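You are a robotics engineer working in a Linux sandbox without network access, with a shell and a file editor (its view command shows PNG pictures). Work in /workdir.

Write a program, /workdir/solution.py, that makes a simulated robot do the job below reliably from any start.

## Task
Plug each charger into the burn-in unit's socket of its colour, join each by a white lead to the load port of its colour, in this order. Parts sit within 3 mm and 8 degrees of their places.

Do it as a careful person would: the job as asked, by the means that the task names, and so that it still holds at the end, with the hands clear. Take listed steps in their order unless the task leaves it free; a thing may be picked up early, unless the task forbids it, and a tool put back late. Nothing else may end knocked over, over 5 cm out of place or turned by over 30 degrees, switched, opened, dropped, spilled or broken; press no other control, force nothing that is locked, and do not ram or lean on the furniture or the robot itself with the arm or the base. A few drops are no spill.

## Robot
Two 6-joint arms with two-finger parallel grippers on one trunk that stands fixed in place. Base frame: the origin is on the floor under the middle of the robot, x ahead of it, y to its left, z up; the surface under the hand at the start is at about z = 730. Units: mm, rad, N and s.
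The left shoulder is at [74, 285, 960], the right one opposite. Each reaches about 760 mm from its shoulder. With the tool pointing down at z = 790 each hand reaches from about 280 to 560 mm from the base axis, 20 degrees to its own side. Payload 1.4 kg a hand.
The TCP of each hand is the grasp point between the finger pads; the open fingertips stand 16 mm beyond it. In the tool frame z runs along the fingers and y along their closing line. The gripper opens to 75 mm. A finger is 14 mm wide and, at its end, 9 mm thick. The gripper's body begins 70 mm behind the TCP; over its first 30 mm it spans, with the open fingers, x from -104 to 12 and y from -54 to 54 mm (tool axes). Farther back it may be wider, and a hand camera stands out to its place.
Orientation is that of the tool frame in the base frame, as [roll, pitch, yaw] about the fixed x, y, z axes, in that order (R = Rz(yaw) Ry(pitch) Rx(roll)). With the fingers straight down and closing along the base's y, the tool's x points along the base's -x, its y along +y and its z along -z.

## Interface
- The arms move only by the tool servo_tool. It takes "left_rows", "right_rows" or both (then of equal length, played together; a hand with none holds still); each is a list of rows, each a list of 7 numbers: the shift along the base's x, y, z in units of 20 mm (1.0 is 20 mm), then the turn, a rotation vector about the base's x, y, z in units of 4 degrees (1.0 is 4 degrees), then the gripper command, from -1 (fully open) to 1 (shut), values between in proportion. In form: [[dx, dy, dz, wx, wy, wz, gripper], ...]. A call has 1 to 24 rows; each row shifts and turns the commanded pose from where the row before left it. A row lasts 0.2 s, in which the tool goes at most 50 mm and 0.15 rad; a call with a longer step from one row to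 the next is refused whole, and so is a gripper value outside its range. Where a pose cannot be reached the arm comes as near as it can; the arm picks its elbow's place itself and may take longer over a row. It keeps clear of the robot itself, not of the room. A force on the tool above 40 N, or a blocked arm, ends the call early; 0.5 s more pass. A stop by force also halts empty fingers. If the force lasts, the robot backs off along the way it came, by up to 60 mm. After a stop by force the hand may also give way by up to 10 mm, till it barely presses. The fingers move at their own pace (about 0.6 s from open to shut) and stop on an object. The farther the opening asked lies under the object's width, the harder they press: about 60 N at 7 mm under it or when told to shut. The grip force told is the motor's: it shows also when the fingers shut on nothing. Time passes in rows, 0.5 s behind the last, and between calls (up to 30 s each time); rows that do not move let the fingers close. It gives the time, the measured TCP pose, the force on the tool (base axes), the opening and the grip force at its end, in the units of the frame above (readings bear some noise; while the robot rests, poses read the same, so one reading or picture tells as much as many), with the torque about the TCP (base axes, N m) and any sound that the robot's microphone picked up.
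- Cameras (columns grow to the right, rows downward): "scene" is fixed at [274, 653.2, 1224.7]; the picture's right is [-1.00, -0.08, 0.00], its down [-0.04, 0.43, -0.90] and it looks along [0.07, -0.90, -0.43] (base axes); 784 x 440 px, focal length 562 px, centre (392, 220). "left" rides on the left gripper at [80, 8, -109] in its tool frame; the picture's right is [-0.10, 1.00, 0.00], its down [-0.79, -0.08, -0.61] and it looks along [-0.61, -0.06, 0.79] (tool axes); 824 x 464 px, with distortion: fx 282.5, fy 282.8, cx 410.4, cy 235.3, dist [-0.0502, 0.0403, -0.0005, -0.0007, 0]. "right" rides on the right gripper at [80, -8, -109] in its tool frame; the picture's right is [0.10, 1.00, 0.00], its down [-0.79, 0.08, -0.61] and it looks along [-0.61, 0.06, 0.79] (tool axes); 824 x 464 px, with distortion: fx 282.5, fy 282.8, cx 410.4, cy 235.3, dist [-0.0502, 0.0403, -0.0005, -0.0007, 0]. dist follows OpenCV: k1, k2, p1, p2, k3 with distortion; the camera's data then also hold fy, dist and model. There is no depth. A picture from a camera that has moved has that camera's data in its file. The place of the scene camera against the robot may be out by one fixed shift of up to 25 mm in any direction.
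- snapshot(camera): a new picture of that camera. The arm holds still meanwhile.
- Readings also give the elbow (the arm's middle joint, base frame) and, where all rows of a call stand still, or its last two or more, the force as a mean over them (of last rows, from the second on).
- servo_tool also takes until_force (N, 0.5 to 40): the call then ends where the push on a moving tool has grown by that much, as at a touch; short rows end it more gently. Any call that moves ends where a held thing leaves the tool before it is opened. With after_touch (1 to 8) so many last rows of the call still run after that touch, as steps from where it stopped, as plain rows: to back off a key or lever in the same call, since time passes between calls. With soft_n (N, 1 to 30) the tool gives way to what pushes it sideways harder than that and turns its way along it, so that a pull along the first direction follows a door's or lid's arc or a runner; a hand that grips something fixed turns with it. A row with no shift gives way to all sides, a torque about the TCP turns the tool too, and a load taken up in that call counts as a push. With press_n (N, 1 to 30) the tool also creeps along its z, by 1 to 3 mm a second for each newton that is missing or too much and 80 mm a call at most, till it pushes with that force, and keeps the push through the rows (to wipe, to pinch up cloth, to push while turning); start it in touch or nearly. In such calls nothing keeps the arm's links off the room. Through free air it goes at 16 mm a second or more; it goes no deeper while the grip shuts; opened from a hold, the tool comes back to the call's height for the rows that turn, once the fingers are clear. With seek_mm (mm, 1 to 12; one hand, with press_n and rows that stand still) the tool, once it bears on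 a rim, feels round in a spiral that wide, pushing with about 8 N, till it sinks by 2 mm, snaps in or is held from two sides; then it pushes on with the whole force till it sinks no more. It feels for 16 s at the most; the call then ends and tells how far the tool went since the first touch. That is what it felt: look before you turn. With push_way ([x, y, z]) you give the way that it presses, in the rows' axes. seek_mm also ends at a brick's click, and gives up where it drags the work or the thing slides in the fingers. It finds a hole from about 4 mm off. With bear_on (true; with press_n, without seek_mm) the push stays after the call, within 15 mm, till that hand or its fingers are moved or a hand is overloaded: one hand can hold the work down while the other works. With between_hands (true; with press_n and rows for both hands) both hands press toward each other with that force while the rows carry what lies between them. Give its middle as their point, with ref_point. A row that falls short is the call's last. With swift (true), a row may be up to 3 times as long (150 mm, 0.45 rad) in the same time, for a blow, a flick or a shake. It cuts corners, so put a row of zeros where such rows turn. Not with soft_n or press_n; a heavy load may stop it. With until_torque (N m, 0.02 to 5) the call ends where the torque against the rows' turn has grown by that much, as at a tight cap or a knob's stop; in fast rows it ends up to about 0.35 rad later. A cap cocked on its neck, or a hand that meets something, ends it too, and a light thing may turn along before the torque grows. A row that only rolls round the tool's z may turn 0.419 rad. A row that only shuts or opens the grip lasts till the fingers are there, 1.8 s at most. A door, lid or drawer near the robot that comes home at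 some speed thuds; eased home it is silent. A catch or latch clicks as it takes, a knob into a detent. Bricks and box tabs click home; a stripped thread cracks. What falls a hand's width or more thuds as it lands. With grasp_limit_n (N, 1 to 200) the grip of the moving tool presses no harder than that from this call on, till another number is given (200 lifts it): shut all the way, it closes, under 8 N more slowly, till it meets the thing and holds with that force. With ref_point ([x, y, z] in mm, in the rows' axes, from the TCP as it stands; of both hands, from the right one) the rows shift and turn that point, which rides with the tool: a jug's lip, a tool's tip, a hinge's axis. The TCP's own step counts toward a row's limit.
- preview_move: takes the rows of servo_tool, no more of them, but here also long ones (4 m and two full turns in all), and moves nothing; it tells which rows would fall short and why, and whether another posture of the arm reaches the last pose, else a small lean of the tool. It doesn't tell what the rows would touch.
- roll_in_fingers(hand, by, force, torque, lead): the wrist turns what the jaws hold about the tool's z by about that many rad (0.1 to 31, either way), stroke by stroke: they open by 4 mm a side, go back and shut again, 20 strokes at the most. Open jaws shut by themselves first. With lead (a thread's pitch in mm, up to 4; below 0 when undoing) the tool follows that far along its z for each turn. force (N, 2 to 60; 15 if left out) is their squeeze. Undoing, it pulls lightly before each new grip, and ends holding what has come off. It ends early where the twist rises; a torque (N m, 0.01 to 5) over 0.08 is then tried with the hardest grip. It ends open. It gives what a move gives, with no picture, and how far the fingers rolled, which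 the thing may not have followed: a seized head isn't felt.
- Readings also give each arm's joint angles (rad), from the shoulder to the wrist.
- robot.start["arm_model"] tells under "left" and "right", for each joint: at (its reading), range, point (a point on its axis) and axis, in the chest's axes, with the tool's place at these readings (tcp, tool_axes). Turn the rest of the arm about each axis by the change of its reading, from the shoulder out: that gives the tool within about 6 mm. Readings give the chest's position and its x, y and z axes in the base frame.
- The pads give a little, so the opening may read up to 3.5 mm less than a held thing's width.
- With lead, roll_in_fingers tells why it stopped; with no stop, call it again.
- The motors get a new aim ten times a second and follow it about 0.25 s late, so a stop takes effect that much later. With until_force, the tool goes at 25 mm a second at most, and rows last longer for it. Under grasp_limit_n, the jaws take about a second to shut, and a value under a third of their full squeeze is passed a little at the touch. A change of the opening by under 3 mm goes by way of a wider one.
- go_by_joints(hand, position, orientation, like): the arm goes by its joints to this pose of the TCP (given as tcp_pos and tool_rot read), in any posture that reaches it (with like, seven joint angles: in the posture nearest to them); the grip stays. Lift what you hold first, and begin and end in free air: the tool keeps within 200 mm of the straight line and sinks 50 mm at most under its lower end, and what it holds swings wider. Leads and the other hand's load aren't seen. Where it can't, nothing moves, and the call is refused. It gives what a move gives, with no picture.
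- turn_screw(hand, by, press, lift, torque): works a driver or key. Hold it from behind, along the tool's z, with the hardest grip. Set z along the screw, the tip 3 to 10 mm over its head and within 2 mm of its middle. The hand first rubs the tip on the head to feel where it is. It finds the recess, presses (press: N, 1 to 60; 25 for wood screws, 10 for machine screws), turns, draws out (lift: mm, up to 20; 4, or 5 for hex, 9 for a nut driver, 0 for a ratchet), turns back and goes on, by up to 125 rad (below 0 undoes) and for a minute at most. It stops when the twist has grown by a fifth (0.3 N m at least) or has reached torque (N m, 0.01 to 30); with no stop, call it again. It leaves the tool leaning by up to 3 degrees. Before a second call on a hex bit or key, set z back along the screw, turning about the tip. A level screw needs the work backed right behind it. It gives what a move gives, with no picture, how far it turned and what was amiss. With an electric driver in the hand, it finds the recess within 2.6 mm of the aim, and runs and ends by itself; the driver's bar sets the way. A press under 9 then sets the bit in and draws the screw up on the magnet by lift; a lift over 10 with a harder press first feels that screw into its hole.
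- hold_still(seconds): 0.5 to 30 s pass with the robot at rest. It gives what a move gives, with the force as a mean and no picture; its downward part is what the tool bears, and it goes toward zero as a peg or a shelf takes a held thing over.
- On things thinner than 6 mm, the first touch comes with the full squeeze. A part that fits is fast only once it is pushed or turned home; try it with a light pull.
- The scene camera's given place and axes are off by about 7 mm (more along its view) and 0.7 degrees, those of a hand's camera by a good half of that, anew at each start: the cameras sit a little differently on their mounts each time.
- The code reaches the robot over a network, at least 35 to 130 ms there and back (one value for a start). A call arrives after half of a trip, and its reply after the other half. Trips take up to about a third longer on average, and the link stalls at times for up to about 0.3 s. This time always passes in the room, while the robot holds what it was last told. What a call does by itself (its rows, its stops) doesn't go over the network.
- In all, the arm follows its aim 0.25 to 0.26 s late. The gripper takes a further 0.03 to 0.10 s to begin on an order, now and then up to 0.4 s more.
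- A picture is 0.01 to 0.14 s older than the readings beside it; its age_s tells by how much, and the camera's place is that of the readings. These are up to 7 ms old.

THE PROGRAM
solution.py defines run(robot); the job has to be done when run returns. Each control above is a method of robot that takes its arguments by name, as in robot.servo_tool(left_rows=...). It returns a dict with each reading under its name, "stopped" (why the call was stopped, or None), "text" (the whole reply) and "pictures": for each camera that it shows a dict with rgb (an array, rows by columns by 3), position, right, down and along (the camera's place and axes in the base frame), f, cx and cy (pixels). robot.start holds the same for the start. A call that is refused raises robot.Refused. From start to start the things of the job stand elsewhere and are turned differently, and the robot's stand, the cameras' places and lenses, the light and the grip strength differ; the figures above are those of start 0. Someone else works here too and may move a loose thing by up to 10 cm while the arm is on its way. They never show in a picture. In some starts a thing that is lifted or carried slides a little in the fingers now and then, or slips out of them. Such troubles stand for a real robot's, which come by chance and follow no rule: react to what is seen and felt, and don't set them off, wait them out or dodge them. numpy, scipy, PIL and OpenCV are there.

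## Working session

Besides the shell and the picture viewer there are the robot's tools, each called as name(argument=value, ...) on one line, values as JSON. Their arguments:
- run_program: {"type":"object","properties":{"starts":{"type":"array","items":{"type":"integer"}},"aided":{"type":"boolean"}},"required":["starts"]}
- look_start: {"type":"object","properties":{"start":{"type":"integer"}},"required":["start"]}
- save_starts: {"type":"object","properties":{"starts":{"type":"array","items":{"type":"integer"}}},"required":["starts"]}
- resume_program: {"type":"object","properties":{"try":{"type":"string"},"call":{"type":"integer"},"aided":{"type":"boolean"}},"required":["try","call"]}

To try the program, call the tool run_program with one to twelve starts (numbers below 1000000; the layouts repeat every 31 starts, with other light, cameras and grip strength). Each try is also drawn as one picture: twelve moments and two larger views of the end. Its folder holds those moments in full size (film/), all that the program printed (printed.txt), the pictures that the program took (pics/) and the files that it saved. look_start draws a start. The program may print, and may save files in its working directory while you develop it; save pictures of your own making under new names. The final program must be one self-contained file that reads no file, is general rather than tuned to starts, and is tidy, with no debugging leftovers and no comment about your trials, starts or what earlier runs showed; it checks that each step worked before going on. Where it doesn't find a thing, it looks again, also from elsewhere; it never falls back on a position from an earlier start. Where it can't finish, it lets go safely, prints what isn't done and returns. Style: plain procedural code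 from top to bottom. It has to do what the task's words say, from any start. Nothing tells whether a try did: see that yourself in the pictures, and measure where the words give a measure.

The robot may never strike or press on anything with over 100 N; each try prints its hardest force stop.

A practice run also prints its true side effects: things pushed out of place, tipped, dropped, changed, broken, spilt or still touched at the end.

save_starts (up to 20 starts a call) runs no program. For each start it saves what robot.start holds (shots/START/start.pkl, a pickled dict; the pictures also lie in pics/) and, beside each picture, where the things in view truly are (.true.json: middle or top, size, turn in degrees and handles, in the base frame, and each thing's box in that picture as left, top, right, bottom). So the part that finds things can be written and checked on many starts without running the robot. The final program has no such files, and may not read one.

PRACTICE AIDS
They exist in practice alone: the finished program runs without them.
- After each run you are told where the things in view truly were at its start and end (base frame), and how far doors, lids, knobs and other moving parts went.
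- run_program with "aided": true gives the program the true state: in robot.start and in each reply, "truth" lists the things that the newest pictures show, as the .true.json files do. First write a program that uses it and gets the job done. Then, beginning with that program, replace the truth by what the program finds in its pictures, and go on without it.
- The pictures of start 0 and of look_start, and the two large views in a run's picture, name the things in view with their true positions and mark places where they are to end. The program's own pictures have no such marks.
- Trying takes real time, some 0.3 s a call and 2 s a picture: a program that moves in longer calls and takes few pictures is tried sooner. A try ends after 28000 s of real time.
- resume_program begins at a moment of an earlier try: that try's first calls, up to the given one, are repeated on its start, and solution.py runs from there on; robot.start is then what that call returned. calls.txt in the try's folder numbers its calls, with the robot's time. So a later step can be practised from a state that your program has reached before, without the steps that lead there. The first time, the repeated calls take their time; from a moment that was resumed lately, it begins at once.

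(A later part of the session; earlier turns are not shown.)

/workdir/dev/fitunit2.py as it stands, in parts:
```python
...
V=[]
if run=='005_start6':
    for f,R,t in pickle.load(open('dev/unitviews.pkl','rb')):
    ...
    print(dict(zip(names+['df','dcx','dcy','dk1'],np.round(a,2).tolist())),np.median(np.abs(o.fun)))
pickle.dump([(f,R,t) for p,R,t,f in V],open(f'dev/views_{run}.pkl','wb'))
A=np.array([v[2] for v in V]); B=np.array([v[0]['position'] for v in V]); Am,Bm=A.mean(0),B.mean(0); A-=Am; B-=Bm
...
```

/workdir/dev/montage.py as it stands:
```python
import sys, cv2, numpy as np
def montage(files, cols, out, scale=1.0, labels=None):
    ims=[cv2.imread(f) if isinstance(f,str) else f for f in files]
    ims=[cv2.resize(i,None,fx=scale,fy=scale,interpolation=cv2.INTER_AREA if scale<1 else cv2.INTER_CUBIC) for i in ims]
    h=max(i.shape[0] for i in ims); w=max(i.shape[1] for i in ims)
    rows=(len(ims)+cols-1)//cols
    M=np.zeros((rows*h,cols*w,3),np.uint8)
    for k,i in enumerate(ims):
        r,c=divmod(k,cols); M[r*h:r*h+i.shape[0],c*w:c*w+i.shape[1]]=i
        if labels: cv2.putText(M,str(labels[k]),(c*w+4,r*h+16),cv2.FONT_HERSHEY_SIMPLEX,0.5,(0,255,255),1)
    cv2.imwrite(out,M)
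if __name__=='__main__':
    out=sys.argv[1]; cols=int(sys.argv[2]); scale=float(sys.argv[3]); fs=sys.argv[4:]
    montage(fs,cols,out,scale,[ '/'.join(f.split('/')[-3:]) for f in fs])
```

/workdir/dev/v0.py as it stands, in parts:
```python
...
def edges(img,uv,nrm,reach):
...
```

View /workdir/dev/a.png

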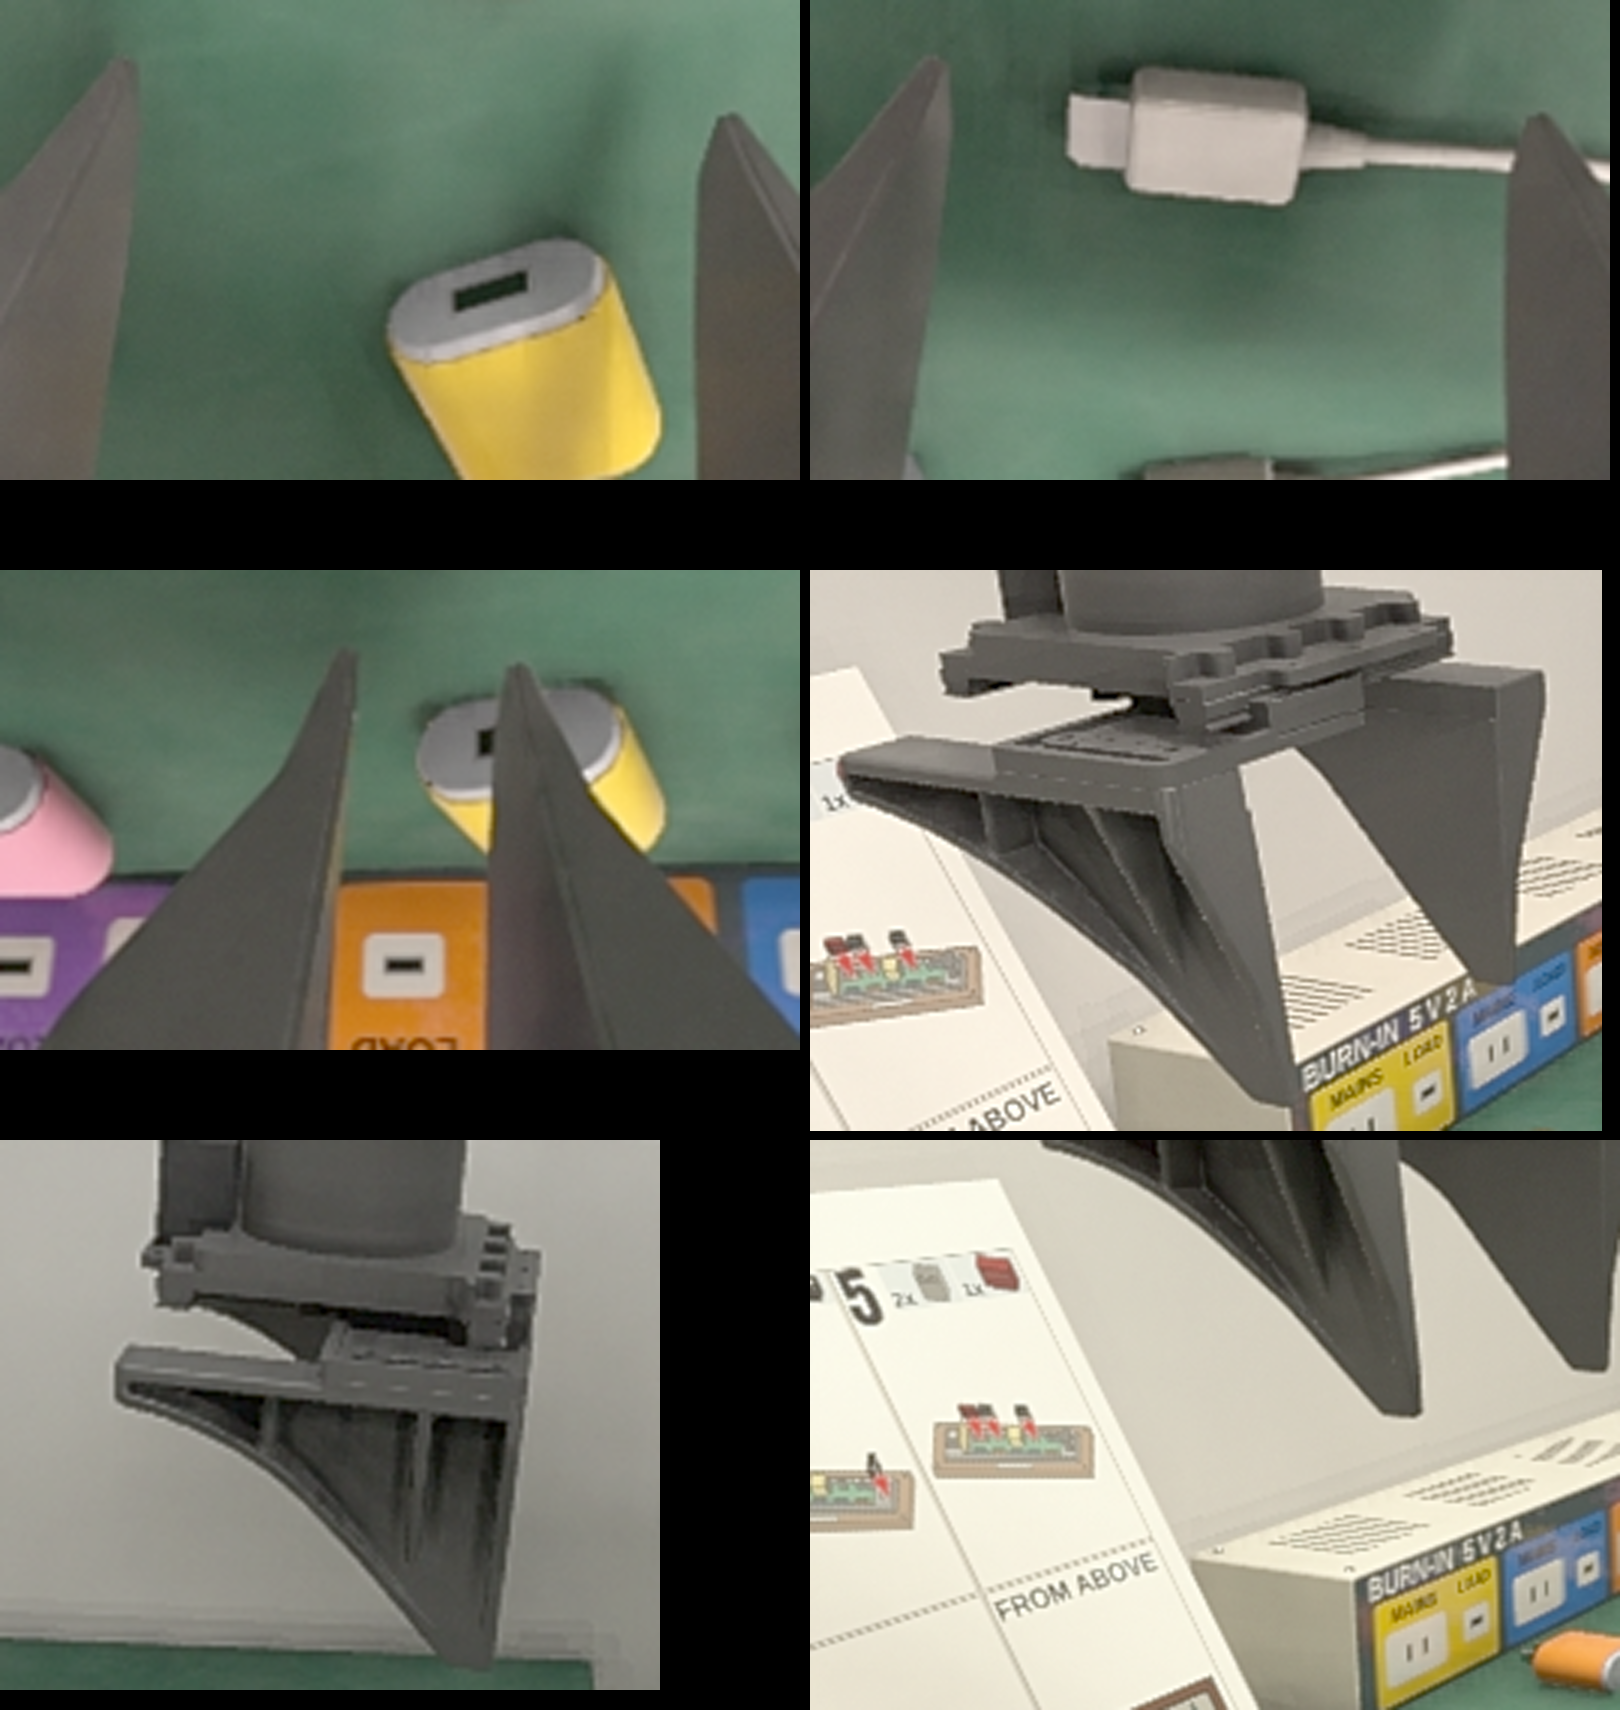

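```bash
cd /workdir; cat > dev/vis.py <<'E'
import cv2
import numpy as np
from scipy.spatial.transform import Rotation

# ---------------------------------------------------------------- poses

def pose(shift=(0, 0, 0), turn=(0, 0, 0)):
    """A 4 x 4 pose from a shift (mm) and a rotation vector (degrees)."""
    T = np.eye(4)
    T[:3, :3] = Rotation.from_rotvec(np.array(turn, float), degrees=True).as_matrix()
    T[:3, 3] = shift
    return T


def inv(T):
    return np.linalg.inv(T)


def apply(T, points):
    return np.asarray(points, float) @ T[:3, :3].T + T[:3, 3]


def six(T):
    """Shift and rotation vector of a pose, as six numbers."""
    return np.r_[T[:3, 3], Rotation.from_matrix(T[:3, :3]).as_rotvec(degrees=True)]


def unit_length(v):
    return v / np.maximum(np.linalg.norm(v, axis=-1, keepdims=True), 1e-9)

# ---------------------------------------------------------------- pictures

def project(pic, points):
    """Pixels of points given in the camera's frame."""
    z = np.maximum(points[..., 2], 5.0)
    x, y = np.clip(points[..., 0] / z, -3, 3), np.clip(points[..., 1] / z, -3, 3)
    k1, k2, p1, p2, k3 = pic["dist"]
    r2 = x * x + y * y
    radial = 1 + r2 * (k1 + r2 * (k2 + r2 * k3))
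    u = x * radial + 2 * p1 * x * y + p2 * (r2 + 2 * x * x)
    v = y * radial + p1 * (r2 + 2 * y * y) + 2 * p2 * x * y
    return np.stack([pic["f"] * u + pic["cx"] - 0.5, pic["fy"] * v + pic["cy"] - 0.5], -1)


def rays(pic, pixels):
    """Directions of sight through pixels, in the camera's frame."""
    lens = np.array([[pic["f"], 0, pic["cx"] - 0.5], [0, pic["fy"], pic["cy"] - 0.5], [0, 0, 1]])
    flat = cv2.undistortPoints(np.array(pixels, float).reshape(-1, 1, 2), lens, np.array(pic["dist"], float))
    return np.c_[flat.reshape(-1, 2), np.ones(len(flat))]


def sample(image, pixels):
    """Values of an image at a two-dimensional array of pixels."""
    pixels = pixels.astype(np.float32)
    return cv2.remap(image, pixels[..., 0], pixels[..., 1], cv2.INTER_CUBIC, borderMode=cv2.BORDER_REPLICATE)


def in_picture(pic, pixels, margin=3):
    rows, columns = pic["rgb"].shape[:2]
    return np.all((pixels >= margin) & (pixels < [columns - margin, rows - margin]), axis=-1)


def add_layers(pic):
    """Grey images in each of which one kind of surface stands out bright."""
    rgb = cv2.GaussianBlur(pic["rgb"].astype(np.float32), (0, 0), 0.6)
    r, g, b = cv2.split(rgb)
    low, high = np.minimum(np.minimum(r, g), b), np.maximum(np.maximum(r, g), b)
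    pic["layers"] = {"white": low, "bright": high, "dark": -high,
                     "yellow": r - b, "orange": r - b, "pink": r - g, "purple": b - g, "blue": b - g}

# ---------------------------------------------------------------- outlines

def rectangle(x, y, z, width, height, corner, step, hole=False):
    """Points on the straight sides of a rectangle across x, and their outward directions."""
    points, outward = [], []
    for side in (-1, 1):
        for length, along, out in ((width, (0, 1, 0), (0, 0, side * height / 2)), (height, (0, 0, 1), (0, side * width / 2, 0))):
            n = max(2, round((length - 2 * corner) / step))
            t = ((np.arange(n) + 0.5) / n - 0.5) * (length - 2 * corner)
            points.append(np.add((x, y, z), out) + np.outer(t, along))
            outward.append(np.tile(np.sign(out), (n, 1)))
    return np.vstack(points), np.vstack(outward) * (-1.0 if hole else 1.0)


def flat_edges(pic, T, points, outward):
    """Edges that are drawn on a face across x: their points and their outward directions in the picture."""
    here = project(pic, apply(T, points))
    along = project(pic, apply(T, points + 0.1 * np.cross(outward, (1, 0, 0)))) - here
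    out = project(pic, apply(T, points + 0.1 * outward)) - here
    normals = unit_length(along[:, ::-1] * (1, -1))
    return points, normals * np.sign(np.sum(normals * out, 1))[:, None]


def silhouette(pic, T, vertices, step=1.5):
    """The outline of a convex body: its points and their outward directions in the picture."""
    pixels = project(pic, apply(T, vertices))
    ring = cv2.convexHull(pixels.astype(np.float32), returnPoints=False).ravel()
    sides = np.roll(pixels[ring], -1, 0) - pixels[ring]
    lengths = np.linalg.norm(sides, axis=1)
    ends = np.cumsum(lengths)
    at = np.linspace(0, ends[-1], int(np.clip(ends[-1] / step, 12, 300)), endpoint=False)
    k = np.searchsorted(ends, at, side="right")
    rest = ((ends[k] - at) / lengths[k])[:, None]
    points = vertices[ring[k]] * rest + vertices[np.roll(ring, -1)[k]] * (1 - rest)
    return points, unit_length(sides[k][:, ::-1] * (1, -1))


def rounded_body(rings, width, height, corner):
    """Vertices of a body along x with a rounded cross-section; rings holds (x, inset)."""
    angles = np.radians(np.linspace(0, 90, 7 if corner > 4 else 4))
    vertices = []
    for x, inset in rings:
        radius = max(corner - inset, 0.0)
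        y = width / 2 - inset - radius + radius * np.cos(angles)
        z = height / 2 - inset - radius + radius * np.sin(angles)
        vertices += [np.c_[np.full(len(y), x), sy * y, sz * z] for sy in (-1, 1) for sz in (-1, 1)]
    return np.vstack(vertices)


def find_edges(pic, layer, pixels, normals, reach):
    """For each outline point: how far out the layer drops most steeply, and by how much per pixel."""
    steps = np.arange(-reach - 1, reach + 1.01, 0.5)
    profile = sample(pic["layers"][layer], pixels[:, None] + steps[:, None] * normals[:, None])
    drop = profile[:, :-2] - profile[:, 2:]
    peak = (drop[:, 1:-1] >= drop[:, :-2]) & (drop[:, 1:-1] > drop[:, 2:])
    steps = steps[2:-2]
    k = np.argmax(drop[:, 1:-1] * peak * (1 - 0.5 * (steps / reach) ** 2), axis=1)
    i = np.arange(len(k))
    before, top, after = drop[i, k], drop[i, k + 1], drop[i, k + 2]
    between = np.clip(0.5 * (before - after) / np.minimum(before - 2 * top + after, -1e-6), -1, 1)
    return steps[k] + 0.5 * between, top * peak[i, k] * in_picture(pic, pixels)


def fit(pic, outline, T, expected, spread, reaches):
    """Refine the pose T of a thing in the camera's frame till its outline lies on the picture's edges.

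    The thing is expected at a pose, give or take spread (mm and degrees, in its own axes).
    Returns the pose and the share of the outline that agrees with the picture.
    """
    nudges = [pose(v[:3], v[3:]) for v in 0.01 * np.eye(6)]
    spread = np.array(spread, float)
    for reach in reaches:
        points, normals, targets, weights, shown = [], [], [], [], 0
        for layer, X, N in outline(pic, T):
            if len(X):
                pixels = project(pic, apply(T, X))
                shift, drop = find_edges(pic, layer, pixels, N, reach)
                shown += in_picture(pic, pixels).sum()
                points.append(X), normals.append(N), targets.append(pixels + shift[:, None] * N)
                weights.append(np.clip((drop - 2.5) / 6, 0, 1))
        X, N, target, weight = np.vstack(points), np.vstack(normals), np.vstack(targets), np.concatenate(weights)
        for scale in (reach / 2, reach / 4, max(reach / 6, 0.35)):
            pixels = project(pic, apply(T, X))
            miss = np.sum((target - pixels) * N, 1)
            J = np.stack([np.sum((project(pic, apply(T @ d, X)) - pixels) * N, 1) / 0.01 for d in nudges], 1)
            w = weight / (1 + (miss / scale) ** 2) ** 2
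            step = np.linalg.solve(J.T @ (J * w[:, None]) + np.diag(spread ** -2),
                                   J.T @ (w * miss) - six(inv(expected) @ T) / spread ** 2)
            T = T @ pose(step[:3], step[3:])
    return T, np.sum(weight * (np.abs(miss) < 0.7)) / max(shown, 1)
E
cat > dev/dv.py <<'E'
import sys,json,pickle,glob
sys.path.insert(0,'/workdir/dev')
from vis import *
from montage import montage
np.set_printoptions(precision=2, suppress=True, linewidth=200)
def load(f):
    d=json.load(open(f[:-4]+'.json')); d['rgb']=cv2.imread(f)[:,:,::-1].copy()
    for k in ('position','right','down','along'): d[k]=np.array(d[k],float)
    add_layers(d); return d
def overlay(pic,items,s=6,pad=14,size=None,gamma=0.8):
    P=[project(pic,apply(T,X)) for T,X in items]
    A=np.vstack(P); A=A[in_picture(pic,A,0)]
    lo=np.maximum(A.min(0)-pad,0).astype(int); hi=(A.max(0)+pad).astype(int)
    im=pic['rgb'][lo[1]:hi[1],lo[0]:hi[0],::-1]
    if size: s=min(size[0]/im.shape[1],size[1]/im.shape[0])
    im=cv2.resize((255*(im/255.)**gamma).astype('u1'),None,fx=s,fy=s,interpolation=cv2.INTER_CUBIC)
    for k,p in enumerate(P):
        for u in p: cv2.circle(im,tuple((((u-lo+0.5)*s-0.5)*16).astype(int).tolist()),16,[(0,0,255),(255,255,0),(0,255,0),(255,0,255)][k%4],-1,cv2.LINE_AA,4)
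    return im[::-1,::-1].copy()
E
cat > dev/fitparts.py <<'E'
from dv import *
from scipy.optimize import least_squares
# unit frame here: z=0 at the height of the holes
def views(run):
    out=[]
    for f,R,t in pickle.load(open(f'dev/views_{run}.pkl','rb')):
        T=np.eye(4); T[:3,:3]=R; T[:3,3]=t-[0,0,21.95]; p=load(f); p['cx']-=0.1; p['cy']-=0.55; out.append((p,T,f))
    return out
def charger_outline(colour,a):
    L,W,H,r,rf,c,s,pw,ph=a
    body=rounded_body([(0,rf),(-0.3*rf,0.3*rf),(-rf,0),(-L+c,0)],W,H,r)
    cap=rounded_body([(-L+c,s),(-L+0.5,s),(-L,s+0.5)],W,H,r)
    port=rectangle(-L,0,0,pw,ph,0.7,1.0,True)
    def f(pic,T):
        X,N=silhouette(pic,T,body); k=X[:,0]>-L+c+0.5
        Y,M=silhouette(pic,T,cap); m=Y[:,0]<-L+0.6
        return [(colour,X[k],N[k]),('white',Y[m],M[m]),('white',*flat_edges(pic,T,*port))]
    return f
if __name__=='__main__':
  for run,org in (('005_start6',(572,-108)),('005_start1',(520,-161))):
    V=views(run); st=int(run[9:])
    truth={t['name'].split()[0]:t for t in json.load(open(f'shots/{st}/pics/000_scene.true.json'))['things'] if 'charger' in t['name']}
    a=np.array([44,38,20,9.5,3,3,0.5,13,5.5]); obs=[]; poses={}
    for col in ('pink','yellow','blue','purple'):
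        t=truth[col]; P0=pose((t['centre'][0]-org[0],t['centre'][1]-org[1],-15),(0,0,t['yaw']+90))@pose((14,0,0))
        p,C,f=V[0]; best=None
        for dx in range(-15,16,5):
            for dy in range(-15,16,5):
                E=inv(C)@P0@pose((dx,dy,0)); r=fit(p,charger_outline(col,a),E,E,[20,20,1,.3,.3,5],[5,3,2,1.5])
                if best is None or r[1]>best[1]: best=r
        poses[col]=C@best[0]; print(col,six(poses[col]),best[1],t['centre'],t['yaw']+90)
        for k,(p,C,f) in enumerate(V):
            E=inv(C)@poses[col]
            if not in_picture(p,project(p,apply(E,[[0,0,0],[-44,0,0]])),20).all(): continue
            T,q=fit(p,charger_outline(col,a),E,E,[5,5,5,.5,.5,2],[5,3,2,1.5])
            if q>0.6: obs.append([col,k,T])
    print(len(obs))
    # joint fit: shape, each charger flat on the table
    cols=list(poses); x=np.r_[a,np.concatenate([six(poses[c])[[0,1,2,5]] for c in cols])]
    for it in range(3):
        M=[]
        for col,k,T in obs:
            p=V[k][0]; T,q=fit(p,charger_outline(col,x[:9]),T,T,[1,1,1,.2,.2,1],[1.5]); tg=[]
            for layer,X,N in charger_outline(col,x[:9])(p,T):
                u=project(p,apply(T,X)); s,d=find_edges(p,layer,u,N,1.5); ok=d>6
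                tg.append(((u+s[:,None]*N)[ok],N[ok],X[ok]))
            M.append(tg)
        def res(x):
            L,W,H,r,rf,c,s,pw,ph=x[:9]; out=[]
            bodies=[rounded_body([(0,rf),(-0.3*rf,0.3*rf),(-rf,0),(-L+c,0)],W,H,r),rounded_body([(-L+c,s),(-L+0.5,s),(-L,s+0.5)],W,H,r),rounded_body([(-L,0)],pw,ph,0)]
            for (col,k,_),tg in zip(obs,M):
                y=x[9+4*cols.index(col):][:4]; p,C,f=V[k]; T=inv(C)@pose(y[:3],(0,0,y[3]))
                for b,(u,N,X),sg in zip(bodies,tg,(1,1,-1)):
                    out.append((project(p,apply(T,b))@(sg*N).T).max(0)-(u*sg*N).sum(1))
            return np.r_[np.concatenate(out),(x[5]-3)*3]
        o=least_squares(res,x,loss='cauchy',f_scale=0.4,max_nfev=12); x=o.x
        print('L W H r rf c s pw ph',x[:9],x[9:].reshape(-1,4)[:,2],np.median(np.abs(o.fun)))
    print(x[9:].reshape(-1,4))
    ims=[]
    for col,k,T in obs[:40:5]:
        y=x[9+4*cols.index(col):][:4]; p,C,f=V[k]; T=inv(C)@pose(y[:3],(0,0,y[3]))
        ims.append(overlay(p,[(T,X) for l,X,N in charger_outline(col,x[:9])(p,T)],size=(400,400)))
    montage(ims,4,f'dev/a{st}.png')
E
time python3 dev/fitparts.py
```

```text
pink [ -39.18 -132.25  -15.12    0.01    0.03   -0.11] 0.8012820512820513 [517.0, -244.0, 740.0] 0.0
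yellow [-55.07  -8.08 -15.1    0.01   0.06  15.64] 0.8224852071005917 [502.0, -122.0, 740.0] 16.0
blue [ -57.04 -230.97  -15.45   -0.01    0.09  -19.82] 0.8186813186813187 [500.0, -338.0, 740.0] -20.0
purple [-56.88  68.6  -15.71  -0.04   0.03  18.42] 0.7456409111224785 [500.0, -46.0, 740.0] 19.0
17
L W H r rf c s pw ph [44.15 39.01 20.14 10.16  2.27  3.04  1.27 12.97  5.38] [-16.7  -16.61 -16.84 -16.69] 0.28131206133826936
L W H r rf c s pw ph [44.1  39.   20.09 10.08  2.12  3.18  1.26 12.98  5.4 ] [-16.75 -16.66 -16.86 -16.67] 0.2745408450024911
L W H r rf c s pw ph [44.26 39.08 20.21 10.14  2.44  6.14  1.3  12.97  5.41] [-16.73 -16.64 -16.83 -16.68] 0.27265096357572816
[[ -38.11 -132.03  -16.73   -0.29]
 [ -54.1    -6.92  -16.64   15.63]
 [ -56.69 -231.36  -16.83  -20.14]
 [ -56.49   69.93  -16.68   19.13]]
pink [ -49.83 -136.26  -15.04    0.02    0.01  -24.5 ] 0.874251497005988 [459.0, -292.0, 740.0] -24.0
yellow [-73.92   6.36 -15.32   0.02   0.05   2.56] 0.84 [433.0, -155.0, 740.0] 3.0
blue [ -48.9  -233.47  -15.5     0.04    0.01    1.85] 0.9105263157894737 [458.0, -397.0, 740.0] 1.0
purple [-51.99  74.24 -15.84  -0.05   0.    11.2 ] 0.7733274760999178 [455.0, -90.0, 740.0] 12.0
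18
L W H r rf c s pw ph [44.1  39.14 19.99 10.15  1.71  2.98  1.26 13.13  5.1 ] [-16.91 -16.92 -16.73 -16.7 ] 0.259748328077392
L W H r rf c s pw ph [44.13 39.28 20.15 10.22  1.82  2.97  1.35 13.05  5.15] [-16.96 -16.93 -16.73 -16.75] 0.24902935539256532
L W H r rf c s pw ph [44.02 39.22 20.06 10.05  1.6   2.98  1.35 13.04  5.14] [-16.97 -16.93 -16.75 -16.73] 0.24497854569756328
[[ -48.37 -135.82  -16.97  -24.48]
 [ -73.05    7.98  -16.93    3.31]
 [ -48.2  -234.49  -16.75    1.46]
 [ -51.8    74.56  -16.73   10.86]]
real	0m35.154s
user	0m39.147s
sys	0m1.016s
```

View /workdir/dev/a6.png

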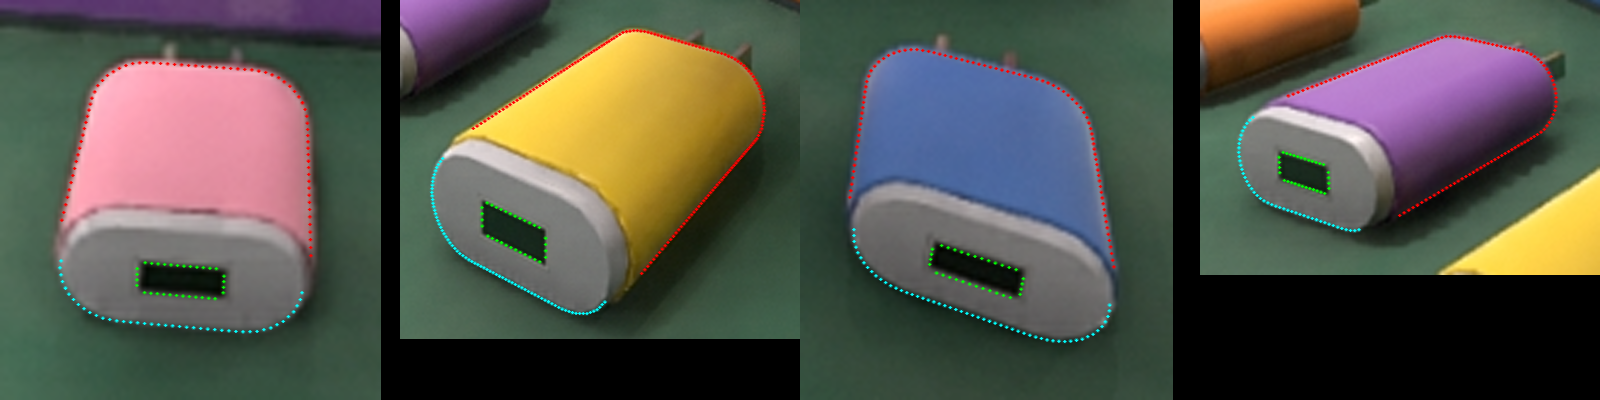

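```bash
cd /workdir; cat > dev/fitplugs.py <<'E'
from dv import *
from fitparts import views
from scipy.optimize import least_squares
def body(a):
    L,W,H,r=a; return rounded_body([(0,r),(-0.3*r,0.3*r),(-r,0),(-L+r,0),(-L+0.3*r,0.3*r),(-L,r)],W,H,r)
def plug_outline(a):
    b=body(a)
    def f(pic,T):
        X,N=silhouette(pic,T,b,1.0); return [('white',X,N)]
    return f
for run,org in (('005_start6',(569.6,-111.4)),('005_start1',(520.2,-162))):
  V=views(run); st=int(run[9:])
  # side views without a unit fit
  th={}
  for c in ('scene','right','left'):
    for t in json.load(open(f'shots/{st}/pics/000_{c}.true.json'))['things']: th[tuple(t['centre'])]=t
  for kind,a in (('wide',[24,17,11,1.5]),('narrow',[24,13,10,1.5])):
    obs=[];poses=[]
    for t in th.values():
        if kind not in t['name']: continue
        P0=pose((t['centre'][0]-org[0],t['centre'][1]-org[1],-26.8+a[2]/2),(0,0,t['yaw']+90))@pose((13,0,0)); n=0
        for k,(p,C,f) in enumerate(V):
            E=inv(C)@P0
            if not in_picture(p,project(p,apply(E,[[0,0,0],[-26,0,0]])),12).all() or np.linalg.norm(E[:3,3])>260: continue
            T,q=fit(p,plug_outline(a),E,E,[5,5,1,.5,.5,2],[5,3,2,1.5])
            print(kind,f[-13:],six(inv(P0)@C@T),q)
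            if q>0.4: obs.append([len(poses),k,T]); n+=1; last=C@T
        if n: poses.append(last)
    x=np.r_[a,np.concatenate([six(P)[[0,1,5]] for P in poses])]
    for it in range(3):
        M=[]
        for j,k,T in obs:
            p=V[k][0]; T,q=fit(p,plug_outline(x[:4]),T,T,[1,1,1,.2,.2,1],[2,1.5])
            (layer,X,N),=plug_outline(x[:4])(p,T)
            u=project(p,apply(T,X)); s,d=find_edges(p,layer,u,N,1.5); ok=d>8
            M.append(((u+s[:,None]*N)[ok],N[ok]))
        def res(x):
            b=body(x[:4]); out=[]
            for (j,k,_),(u,N) in zip(obs,M):
                y=x[4+3*j:][:3]; p,C,f=V[k]; T=inv(C)@pose((y[0],y[1],-26.8+a[2]/2),(0,0,y[2]))
                out.append((project(p,apply(T,b))@N.T).max(0)-(u*N).sum(1))
            return np.concatenate(out)
        o=least_squares(res,x,loss='cauchy',f_scale=0.4,max_nfev=12); x=o.x
    print(kind,'L W H r',x[:4],np.median(np.abs(o.fun)))
    ims=[]
    for j,k,T in obs[-4:]:
        p=V[k][0]; T,q=fit(p,plug_outline(x[:4]),T,T,[1,1,1,.2,.2,1],[2,1.5])
        ims.append(overlay(p,[(T,X) for l,X,N in plug_outline(x[:4])(p,T)]+[(T,np.array([[d,0,0] for d in (4,8,12,-30,-35,-40)]))],size=(400,400)))
    montage(ims,4,f'dev/a{st}{kind}.png')
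montage(['dev/a6wide.png','dev/a6narrow.png'],1,'dev/a.png')
E
time python3 dev/fitplugs.py | grep -v png
```

```text
wide L W H r [24.68 16.75 10.62  1.53] 0.28785788869132034
narrow L W H r [23.8  12.23  8.96  0.71] 0.23183859789233452
wide L W H r [25.45 17.23 11.07  2.08] 0.33301562669510076
narrow L W H r [28.22 12.47 12.69  3.18] 0.27597637734473324
real	0m7.588s
user	0m8.891s
sys	0m0.635s
```

View /workdir/dev/a.png

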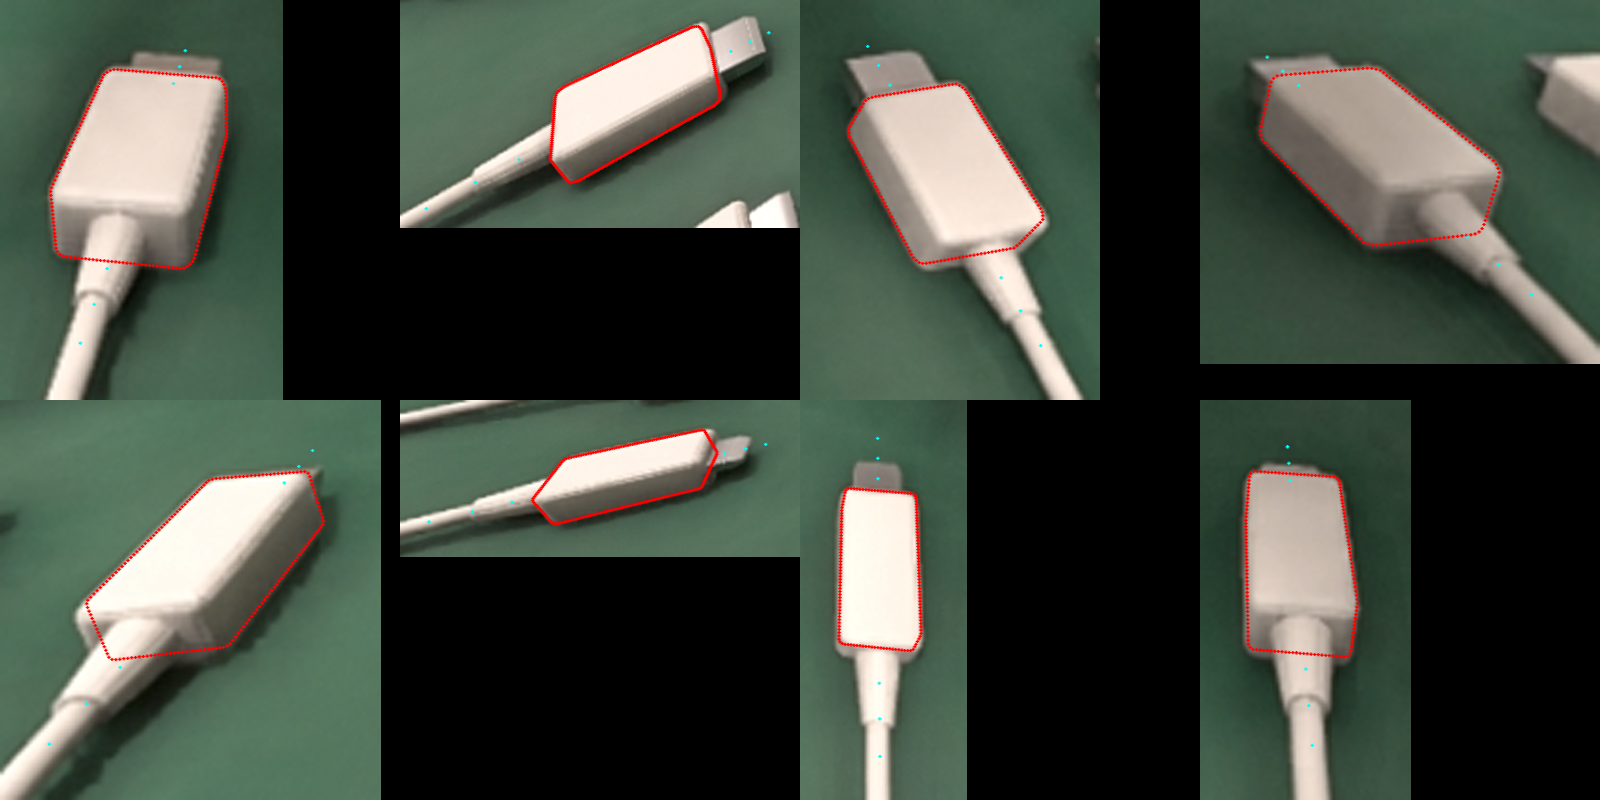

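```bash
cd /workdir; python3 - <<'E'
s=open('dev/vis.py').read()
s=s.replace('''    k = np.argmax(drop[:, 1:-1] * peak * (1 - 0.5 * (steps / reach) ** 2), axis=1)
''','''    merit = drop[:, 1:-1] * peak * (1 - 0.5 * (steps / reach) ** 2)
    if layer == "white":
        merit = merit / (profile[:, 4:] + 10)
    k = np.argmax(merit, axis=1)
''')
s+='''
# ---------------------------------------------------------------- the things' shapes

BAY_PITCH = 104.0
LOAD_OFFSET = -48.1
PORT_HEIGHT = 26.7
BAYS = [(2 - k) * BAY_PITCH for k in range(5)]
HUES = {"orange": 22, "yellow": 48, "blue": 220, "purple": 275, "pink": 340}
CHARGER_LENGTH = 44.1
PLUG_LENGTH = 25.0
SIZES = {"charger": (38.0, 20.0), "wide": (17.0, 11.0), "narrow": (13.0, 10.0)}


def joined(pieces):
    return np.vstack([p[0] for p in pieces]), np.vstack([p[1] for p in pieces])


PLATE_EDGES = joined([edge for y in BAYS for edge in (
    rectangle(0, y, PORT_HEIGHT, 46.4, 26.5, 4.5, 4), rectangle(0, y + LOAD_OFFSET, PORT_HEIGHT, 20.5, 16.2, 3, 3),
    rectangle(0, y - 6.35, PORT_HEIGHT, 2.7, 7.6, 1, 3, True), rectangle(0, y + 6.35, PORT_HEIGHT, 2.7, 7.6, 1, 3, True),
    rectangle(0, y + LOAD_OFFSET, PORT_HEIGHT, 9.65, 3.6, 1.2, 2, True))]
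    + [(np.array([(0, y, PORT_HEIGHT + 47.6) for y in range(-284, 250, 7)]), np.tile((0, 0, -1.0), (77, 1)))])
PANEL_EDGES = joined([rectangle(0, y - 18.1, PORT_HEIGHT + 4.15, 96.2, 52.0, 5, 6) for y in BAYS])
CHARGER_BODY = rounded_body([(0, 2), (-0.6, 0.6), (-2, 0), (3 - CHARGER_LENGTH, 0)], 39.1, 20.1, 10.05)
CHARGER_CAP = rounded_body([(3 - CHARGER_LENGTH, 1.3), (0.5 - CHARGER_LENGTH, 1.3), (-CHARGER_LENGTH, 1.8)], 39.1, 20.1, 10.05)
CHARGER_PORT = rectangle(-CHARGER_LENGTH, 0, 0, 13.0, 5.3, 0.7, 0.7, True)
PLUG_RINGS = [(0, 1.5), (-0.45, 0.45), (-1.5, 0), (1.5 - PLUG_LENGTH, 0), (0.45 - PLUG_LENGTH, 0.45), (-PLUG_LENGTH, 1.5)]
PLUG_BODIES = {kind: rounded_body(PLUG_RINGS, *SIZES[kind], 1.5) for kind in ("wide", "narrow")}
FINGER = np.array([(6.5, 0, 16), (6.5, 2.6, 16), (-6.5, 0, 16), (-6.5, 2.6, 16), (-21, 0, -8), (8.5, 0, -8), (8.5, 8, -8)])


def unit_outline(pic, T):
    return [("white", *flat_edges(pic, T, *PLATE_EDGES)), ("bright", *flat_edges(pic, T, *PANEL_EDGES))]


def charger_outline(colour):
    def outline(pic, T):
        X, N = silhouette(pic, T, CHARGER_BODY)
        body = X[:, 0] > 3.5 - CHARGER_LENGTH
        if inv(T)[0, 3] > -CHARGER_LENGTH - 10:
            return [(colour, X, N)]
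        Y, M = silhouette(pic, T, CHARGER_CAP)
        cap = Y[:, 0] < 0.6 - CHARGER_LENGTH
        return [(colour, X[body], N[body]), ("white", Y[cap], M[cap]), ("white", *flat_edges(pic, T, *CHARGER_PORT))]
    return outline


def plug_outline(kind):
    def outline(pic, T):
        X, N = silhouette(pic, T, PLUG_BODIES[kind], 1.0)
        return [("white", X, N)]
    return outline


def finger_outline(opening):
    def outline(pic, T):
        edges = [silhouette(pic, T, (FINGER + (0, opening / 2, 0)) * (1, side, 1), 0.7) for side in (-1, 1)]
        return [("dark", X[X[:, 2] > -5], N[X[:, 2] > -5]) for X, N in edges]
    return outline


def slide_onto(pic, outline, T, span):
    """Shift a pose across the picture, by up to span pixels, to where its outline meets the most edges."""
    grid = np.mgrid[-span:span + 1:2, -span:span + 1:2].reshape(2, -1).T
    score = np.zeros(len(grid))
    for layer, X, N in outline(pic, T):
        pixels = project(pic, apply(T, X))
        seen = in_picture(pic, pixels)
        if seen.any():
            spots = pixels[seen][None] + grid[:, None]
            image = pic["layers"][layer]
            score += np.clip(sample(image, spots - 1.2 * N[seen]) - sample(image, spots + 1.2 * N[seen]), -10, 20).sum(1)
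    shift = grid[np.argmax(score)]
    return pose(turn=np.degrees([-shift[1] / pic["f"], shift[0] / pic["f"], 0])) @ T


def told_camera(pic):
    """The camera's pose in the base frame, as the robot tells it."""
    T = pose(pic["position"])
    T[:3, :3] = Rotation.from_matrix(np.column_stack([pic["right"], pic["down"], pic["along"]])).as_matrix()
    return T


def socket_plates(pic, facing):
    """Middles, in the camera's frame, of the pale plates that show two slots."""
    found = []
    for level in np.geomspace(30, 220, 14):
        contours, tree = cv2.findContours(np.uint8(pic["layers"]["white"] > level), cv2.RETR_CCOMP, cv2.CHAIN_APPROX_NONE)
        holes = np.bincount(tree[0][:, 3] + 1, minlength=len(contours) + 1)[1:] if contours else []
        for k in np.flatnonzero(np.equal(holes, 2)):
            sight = rays(pic, contours[k])
            hull = cv2.convexHull(np.float32(sight[:, :2]))
            area = cv2.contourArea(np.float32(sight[:, :2]))
            if area * pic["f"] ** 2 > 200 and area > 0.9 * cv2.contourArea(hull):
                m = cv2.moments(hull)
                ray = np.array([m["m10"] / m["m00"], m["m01"] / m["m00"], 1])
                place = ray * np.sqrt(1130 * abs(ray @ facing) / area)
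                if all(np.linalg.norm(place - other) > 40 for other in found):
                    found.append(place)
    return found


def search_unit(pic):
    """The unit's pose in the camera's frame, found without knowing where it stands, and how well it fits."""
    ahead, left, up = told_camera(pic)[:3, :3]
    plates = sorted(socket_plates(pic, ahead), key=lambda p: -p @ left)
    best = (None, 0.0)
    for k, first in enumerate(plates):
        for last in plates[k + 1:]:
            apart = np.linalg.norm(first - last) / BAY_PITCH
            bays = round(apart)
            y = unit_length(first - last)
            if not 1 <= bays <= 4 or abs(apart / bays - 1) > 0.12 or y @ left < 0.85:
                continue
            T = np.eye(4)
            x = unit_length(np.cross(y, up))
            T[:3, :3] = np.column_stack([x, y, np.cross(x, y)])
            for bay in BAYS[:5 - bays]:
                T[:3, 3] = first * bays / apart - T[:3, :3] @ (0, bay, PORT_HEIGHT)
                result = fit(pic, unit_outline, T, T, (30, 30, 30, 5, 5, 8), (5, 3, 2, 1.5))
                best = max(best, result, key=lambda r: r[1])
    return best
'''
open('dev/vis.py','w').write(s)
E
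cat > dev/t1.py <<'E'
from dv import *
import time
for f in ['runs/005_start6/pics/006_right.png','runs/005_start6/pics/003_right.png','runs/005_start1/pics/006_right.png','runs/005_start1/pics/003_right.png','runs/003_start0/pics/008_right.png']:
    p=load(f); t=time.time(); T,q=search_unit(p); print(f,q,None if T is None else six(told_camera(p)@T),time.time()-t)
out=[];ims=[]
for s in list(range(20))+list(range(31,51)):
    d=pickle.load(open(f'shots/{s}/start.pkl','rb'))
    for h in ('left','right'):
        p=d['pictures'][h]; add_layers(p)
        tool=pose(d[h+'_tcp_pos']); tool[:3,:3]=Rotation.from_euler('xyz',d[h+'_tool_rot']).as_matrix()
        E=inv(told_camera(p))@tool; o=finger_outline(75)
        T=slide_onto(p,o,E,30); 
        T,q=fit(p,o,T,E,(6,6,6,.5,.5,.5),(4,3,2,1.5))
        out.append(np.r_[six(inv(E)@T),q])
        if s in (1,6,9): ims.append(overlay(p,[(T,X) for l,X,N in o(p,T)],size=(800,400),gamma=0.6))
out=np.array(out); g=out[:,6]>0.4; print(g.sum(),out[g].mean(0),out[g].std(0))
montage(ims,2,'dev/a.png')
E
python3 dev/t1.py
```

```text
runs/005_start6/pics/006_right.png 0.9793604397137461 [ 567.97 -114.68  714.94   -1.41    2.2    -0.82] 2.1349265575408936
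runs/005_start6/pics/003_right.png 0.8811339852948391 [ 563.08 -114.76  714.17   -1.51    2.2    -0.14] 1.3401155471801758
runs/005_start1/pics/006_right.png 0.9733124018838305 [ 518.06 -159.95  729.29    2.04    1.98   -1.19] 2.4510462284088135
runs/005_start1/pics/003_right.png 0.9059134921997645 [ 516.28 -158.63  729.11    1.9     2.05   -1.51] 1.2843971252441406
runs/003_start0/pics/008_right.png 0.8333785268163756 [ 576.49 -113.53  748.9     0.86   -2.1    -2.17] 0.8862316608428955
61 [-1.53  0.07 -0.88 -0.08  0.1   0.03  0.54] [2.89 2.68 2.61 0.18 0.04 0.19 0.09]
```

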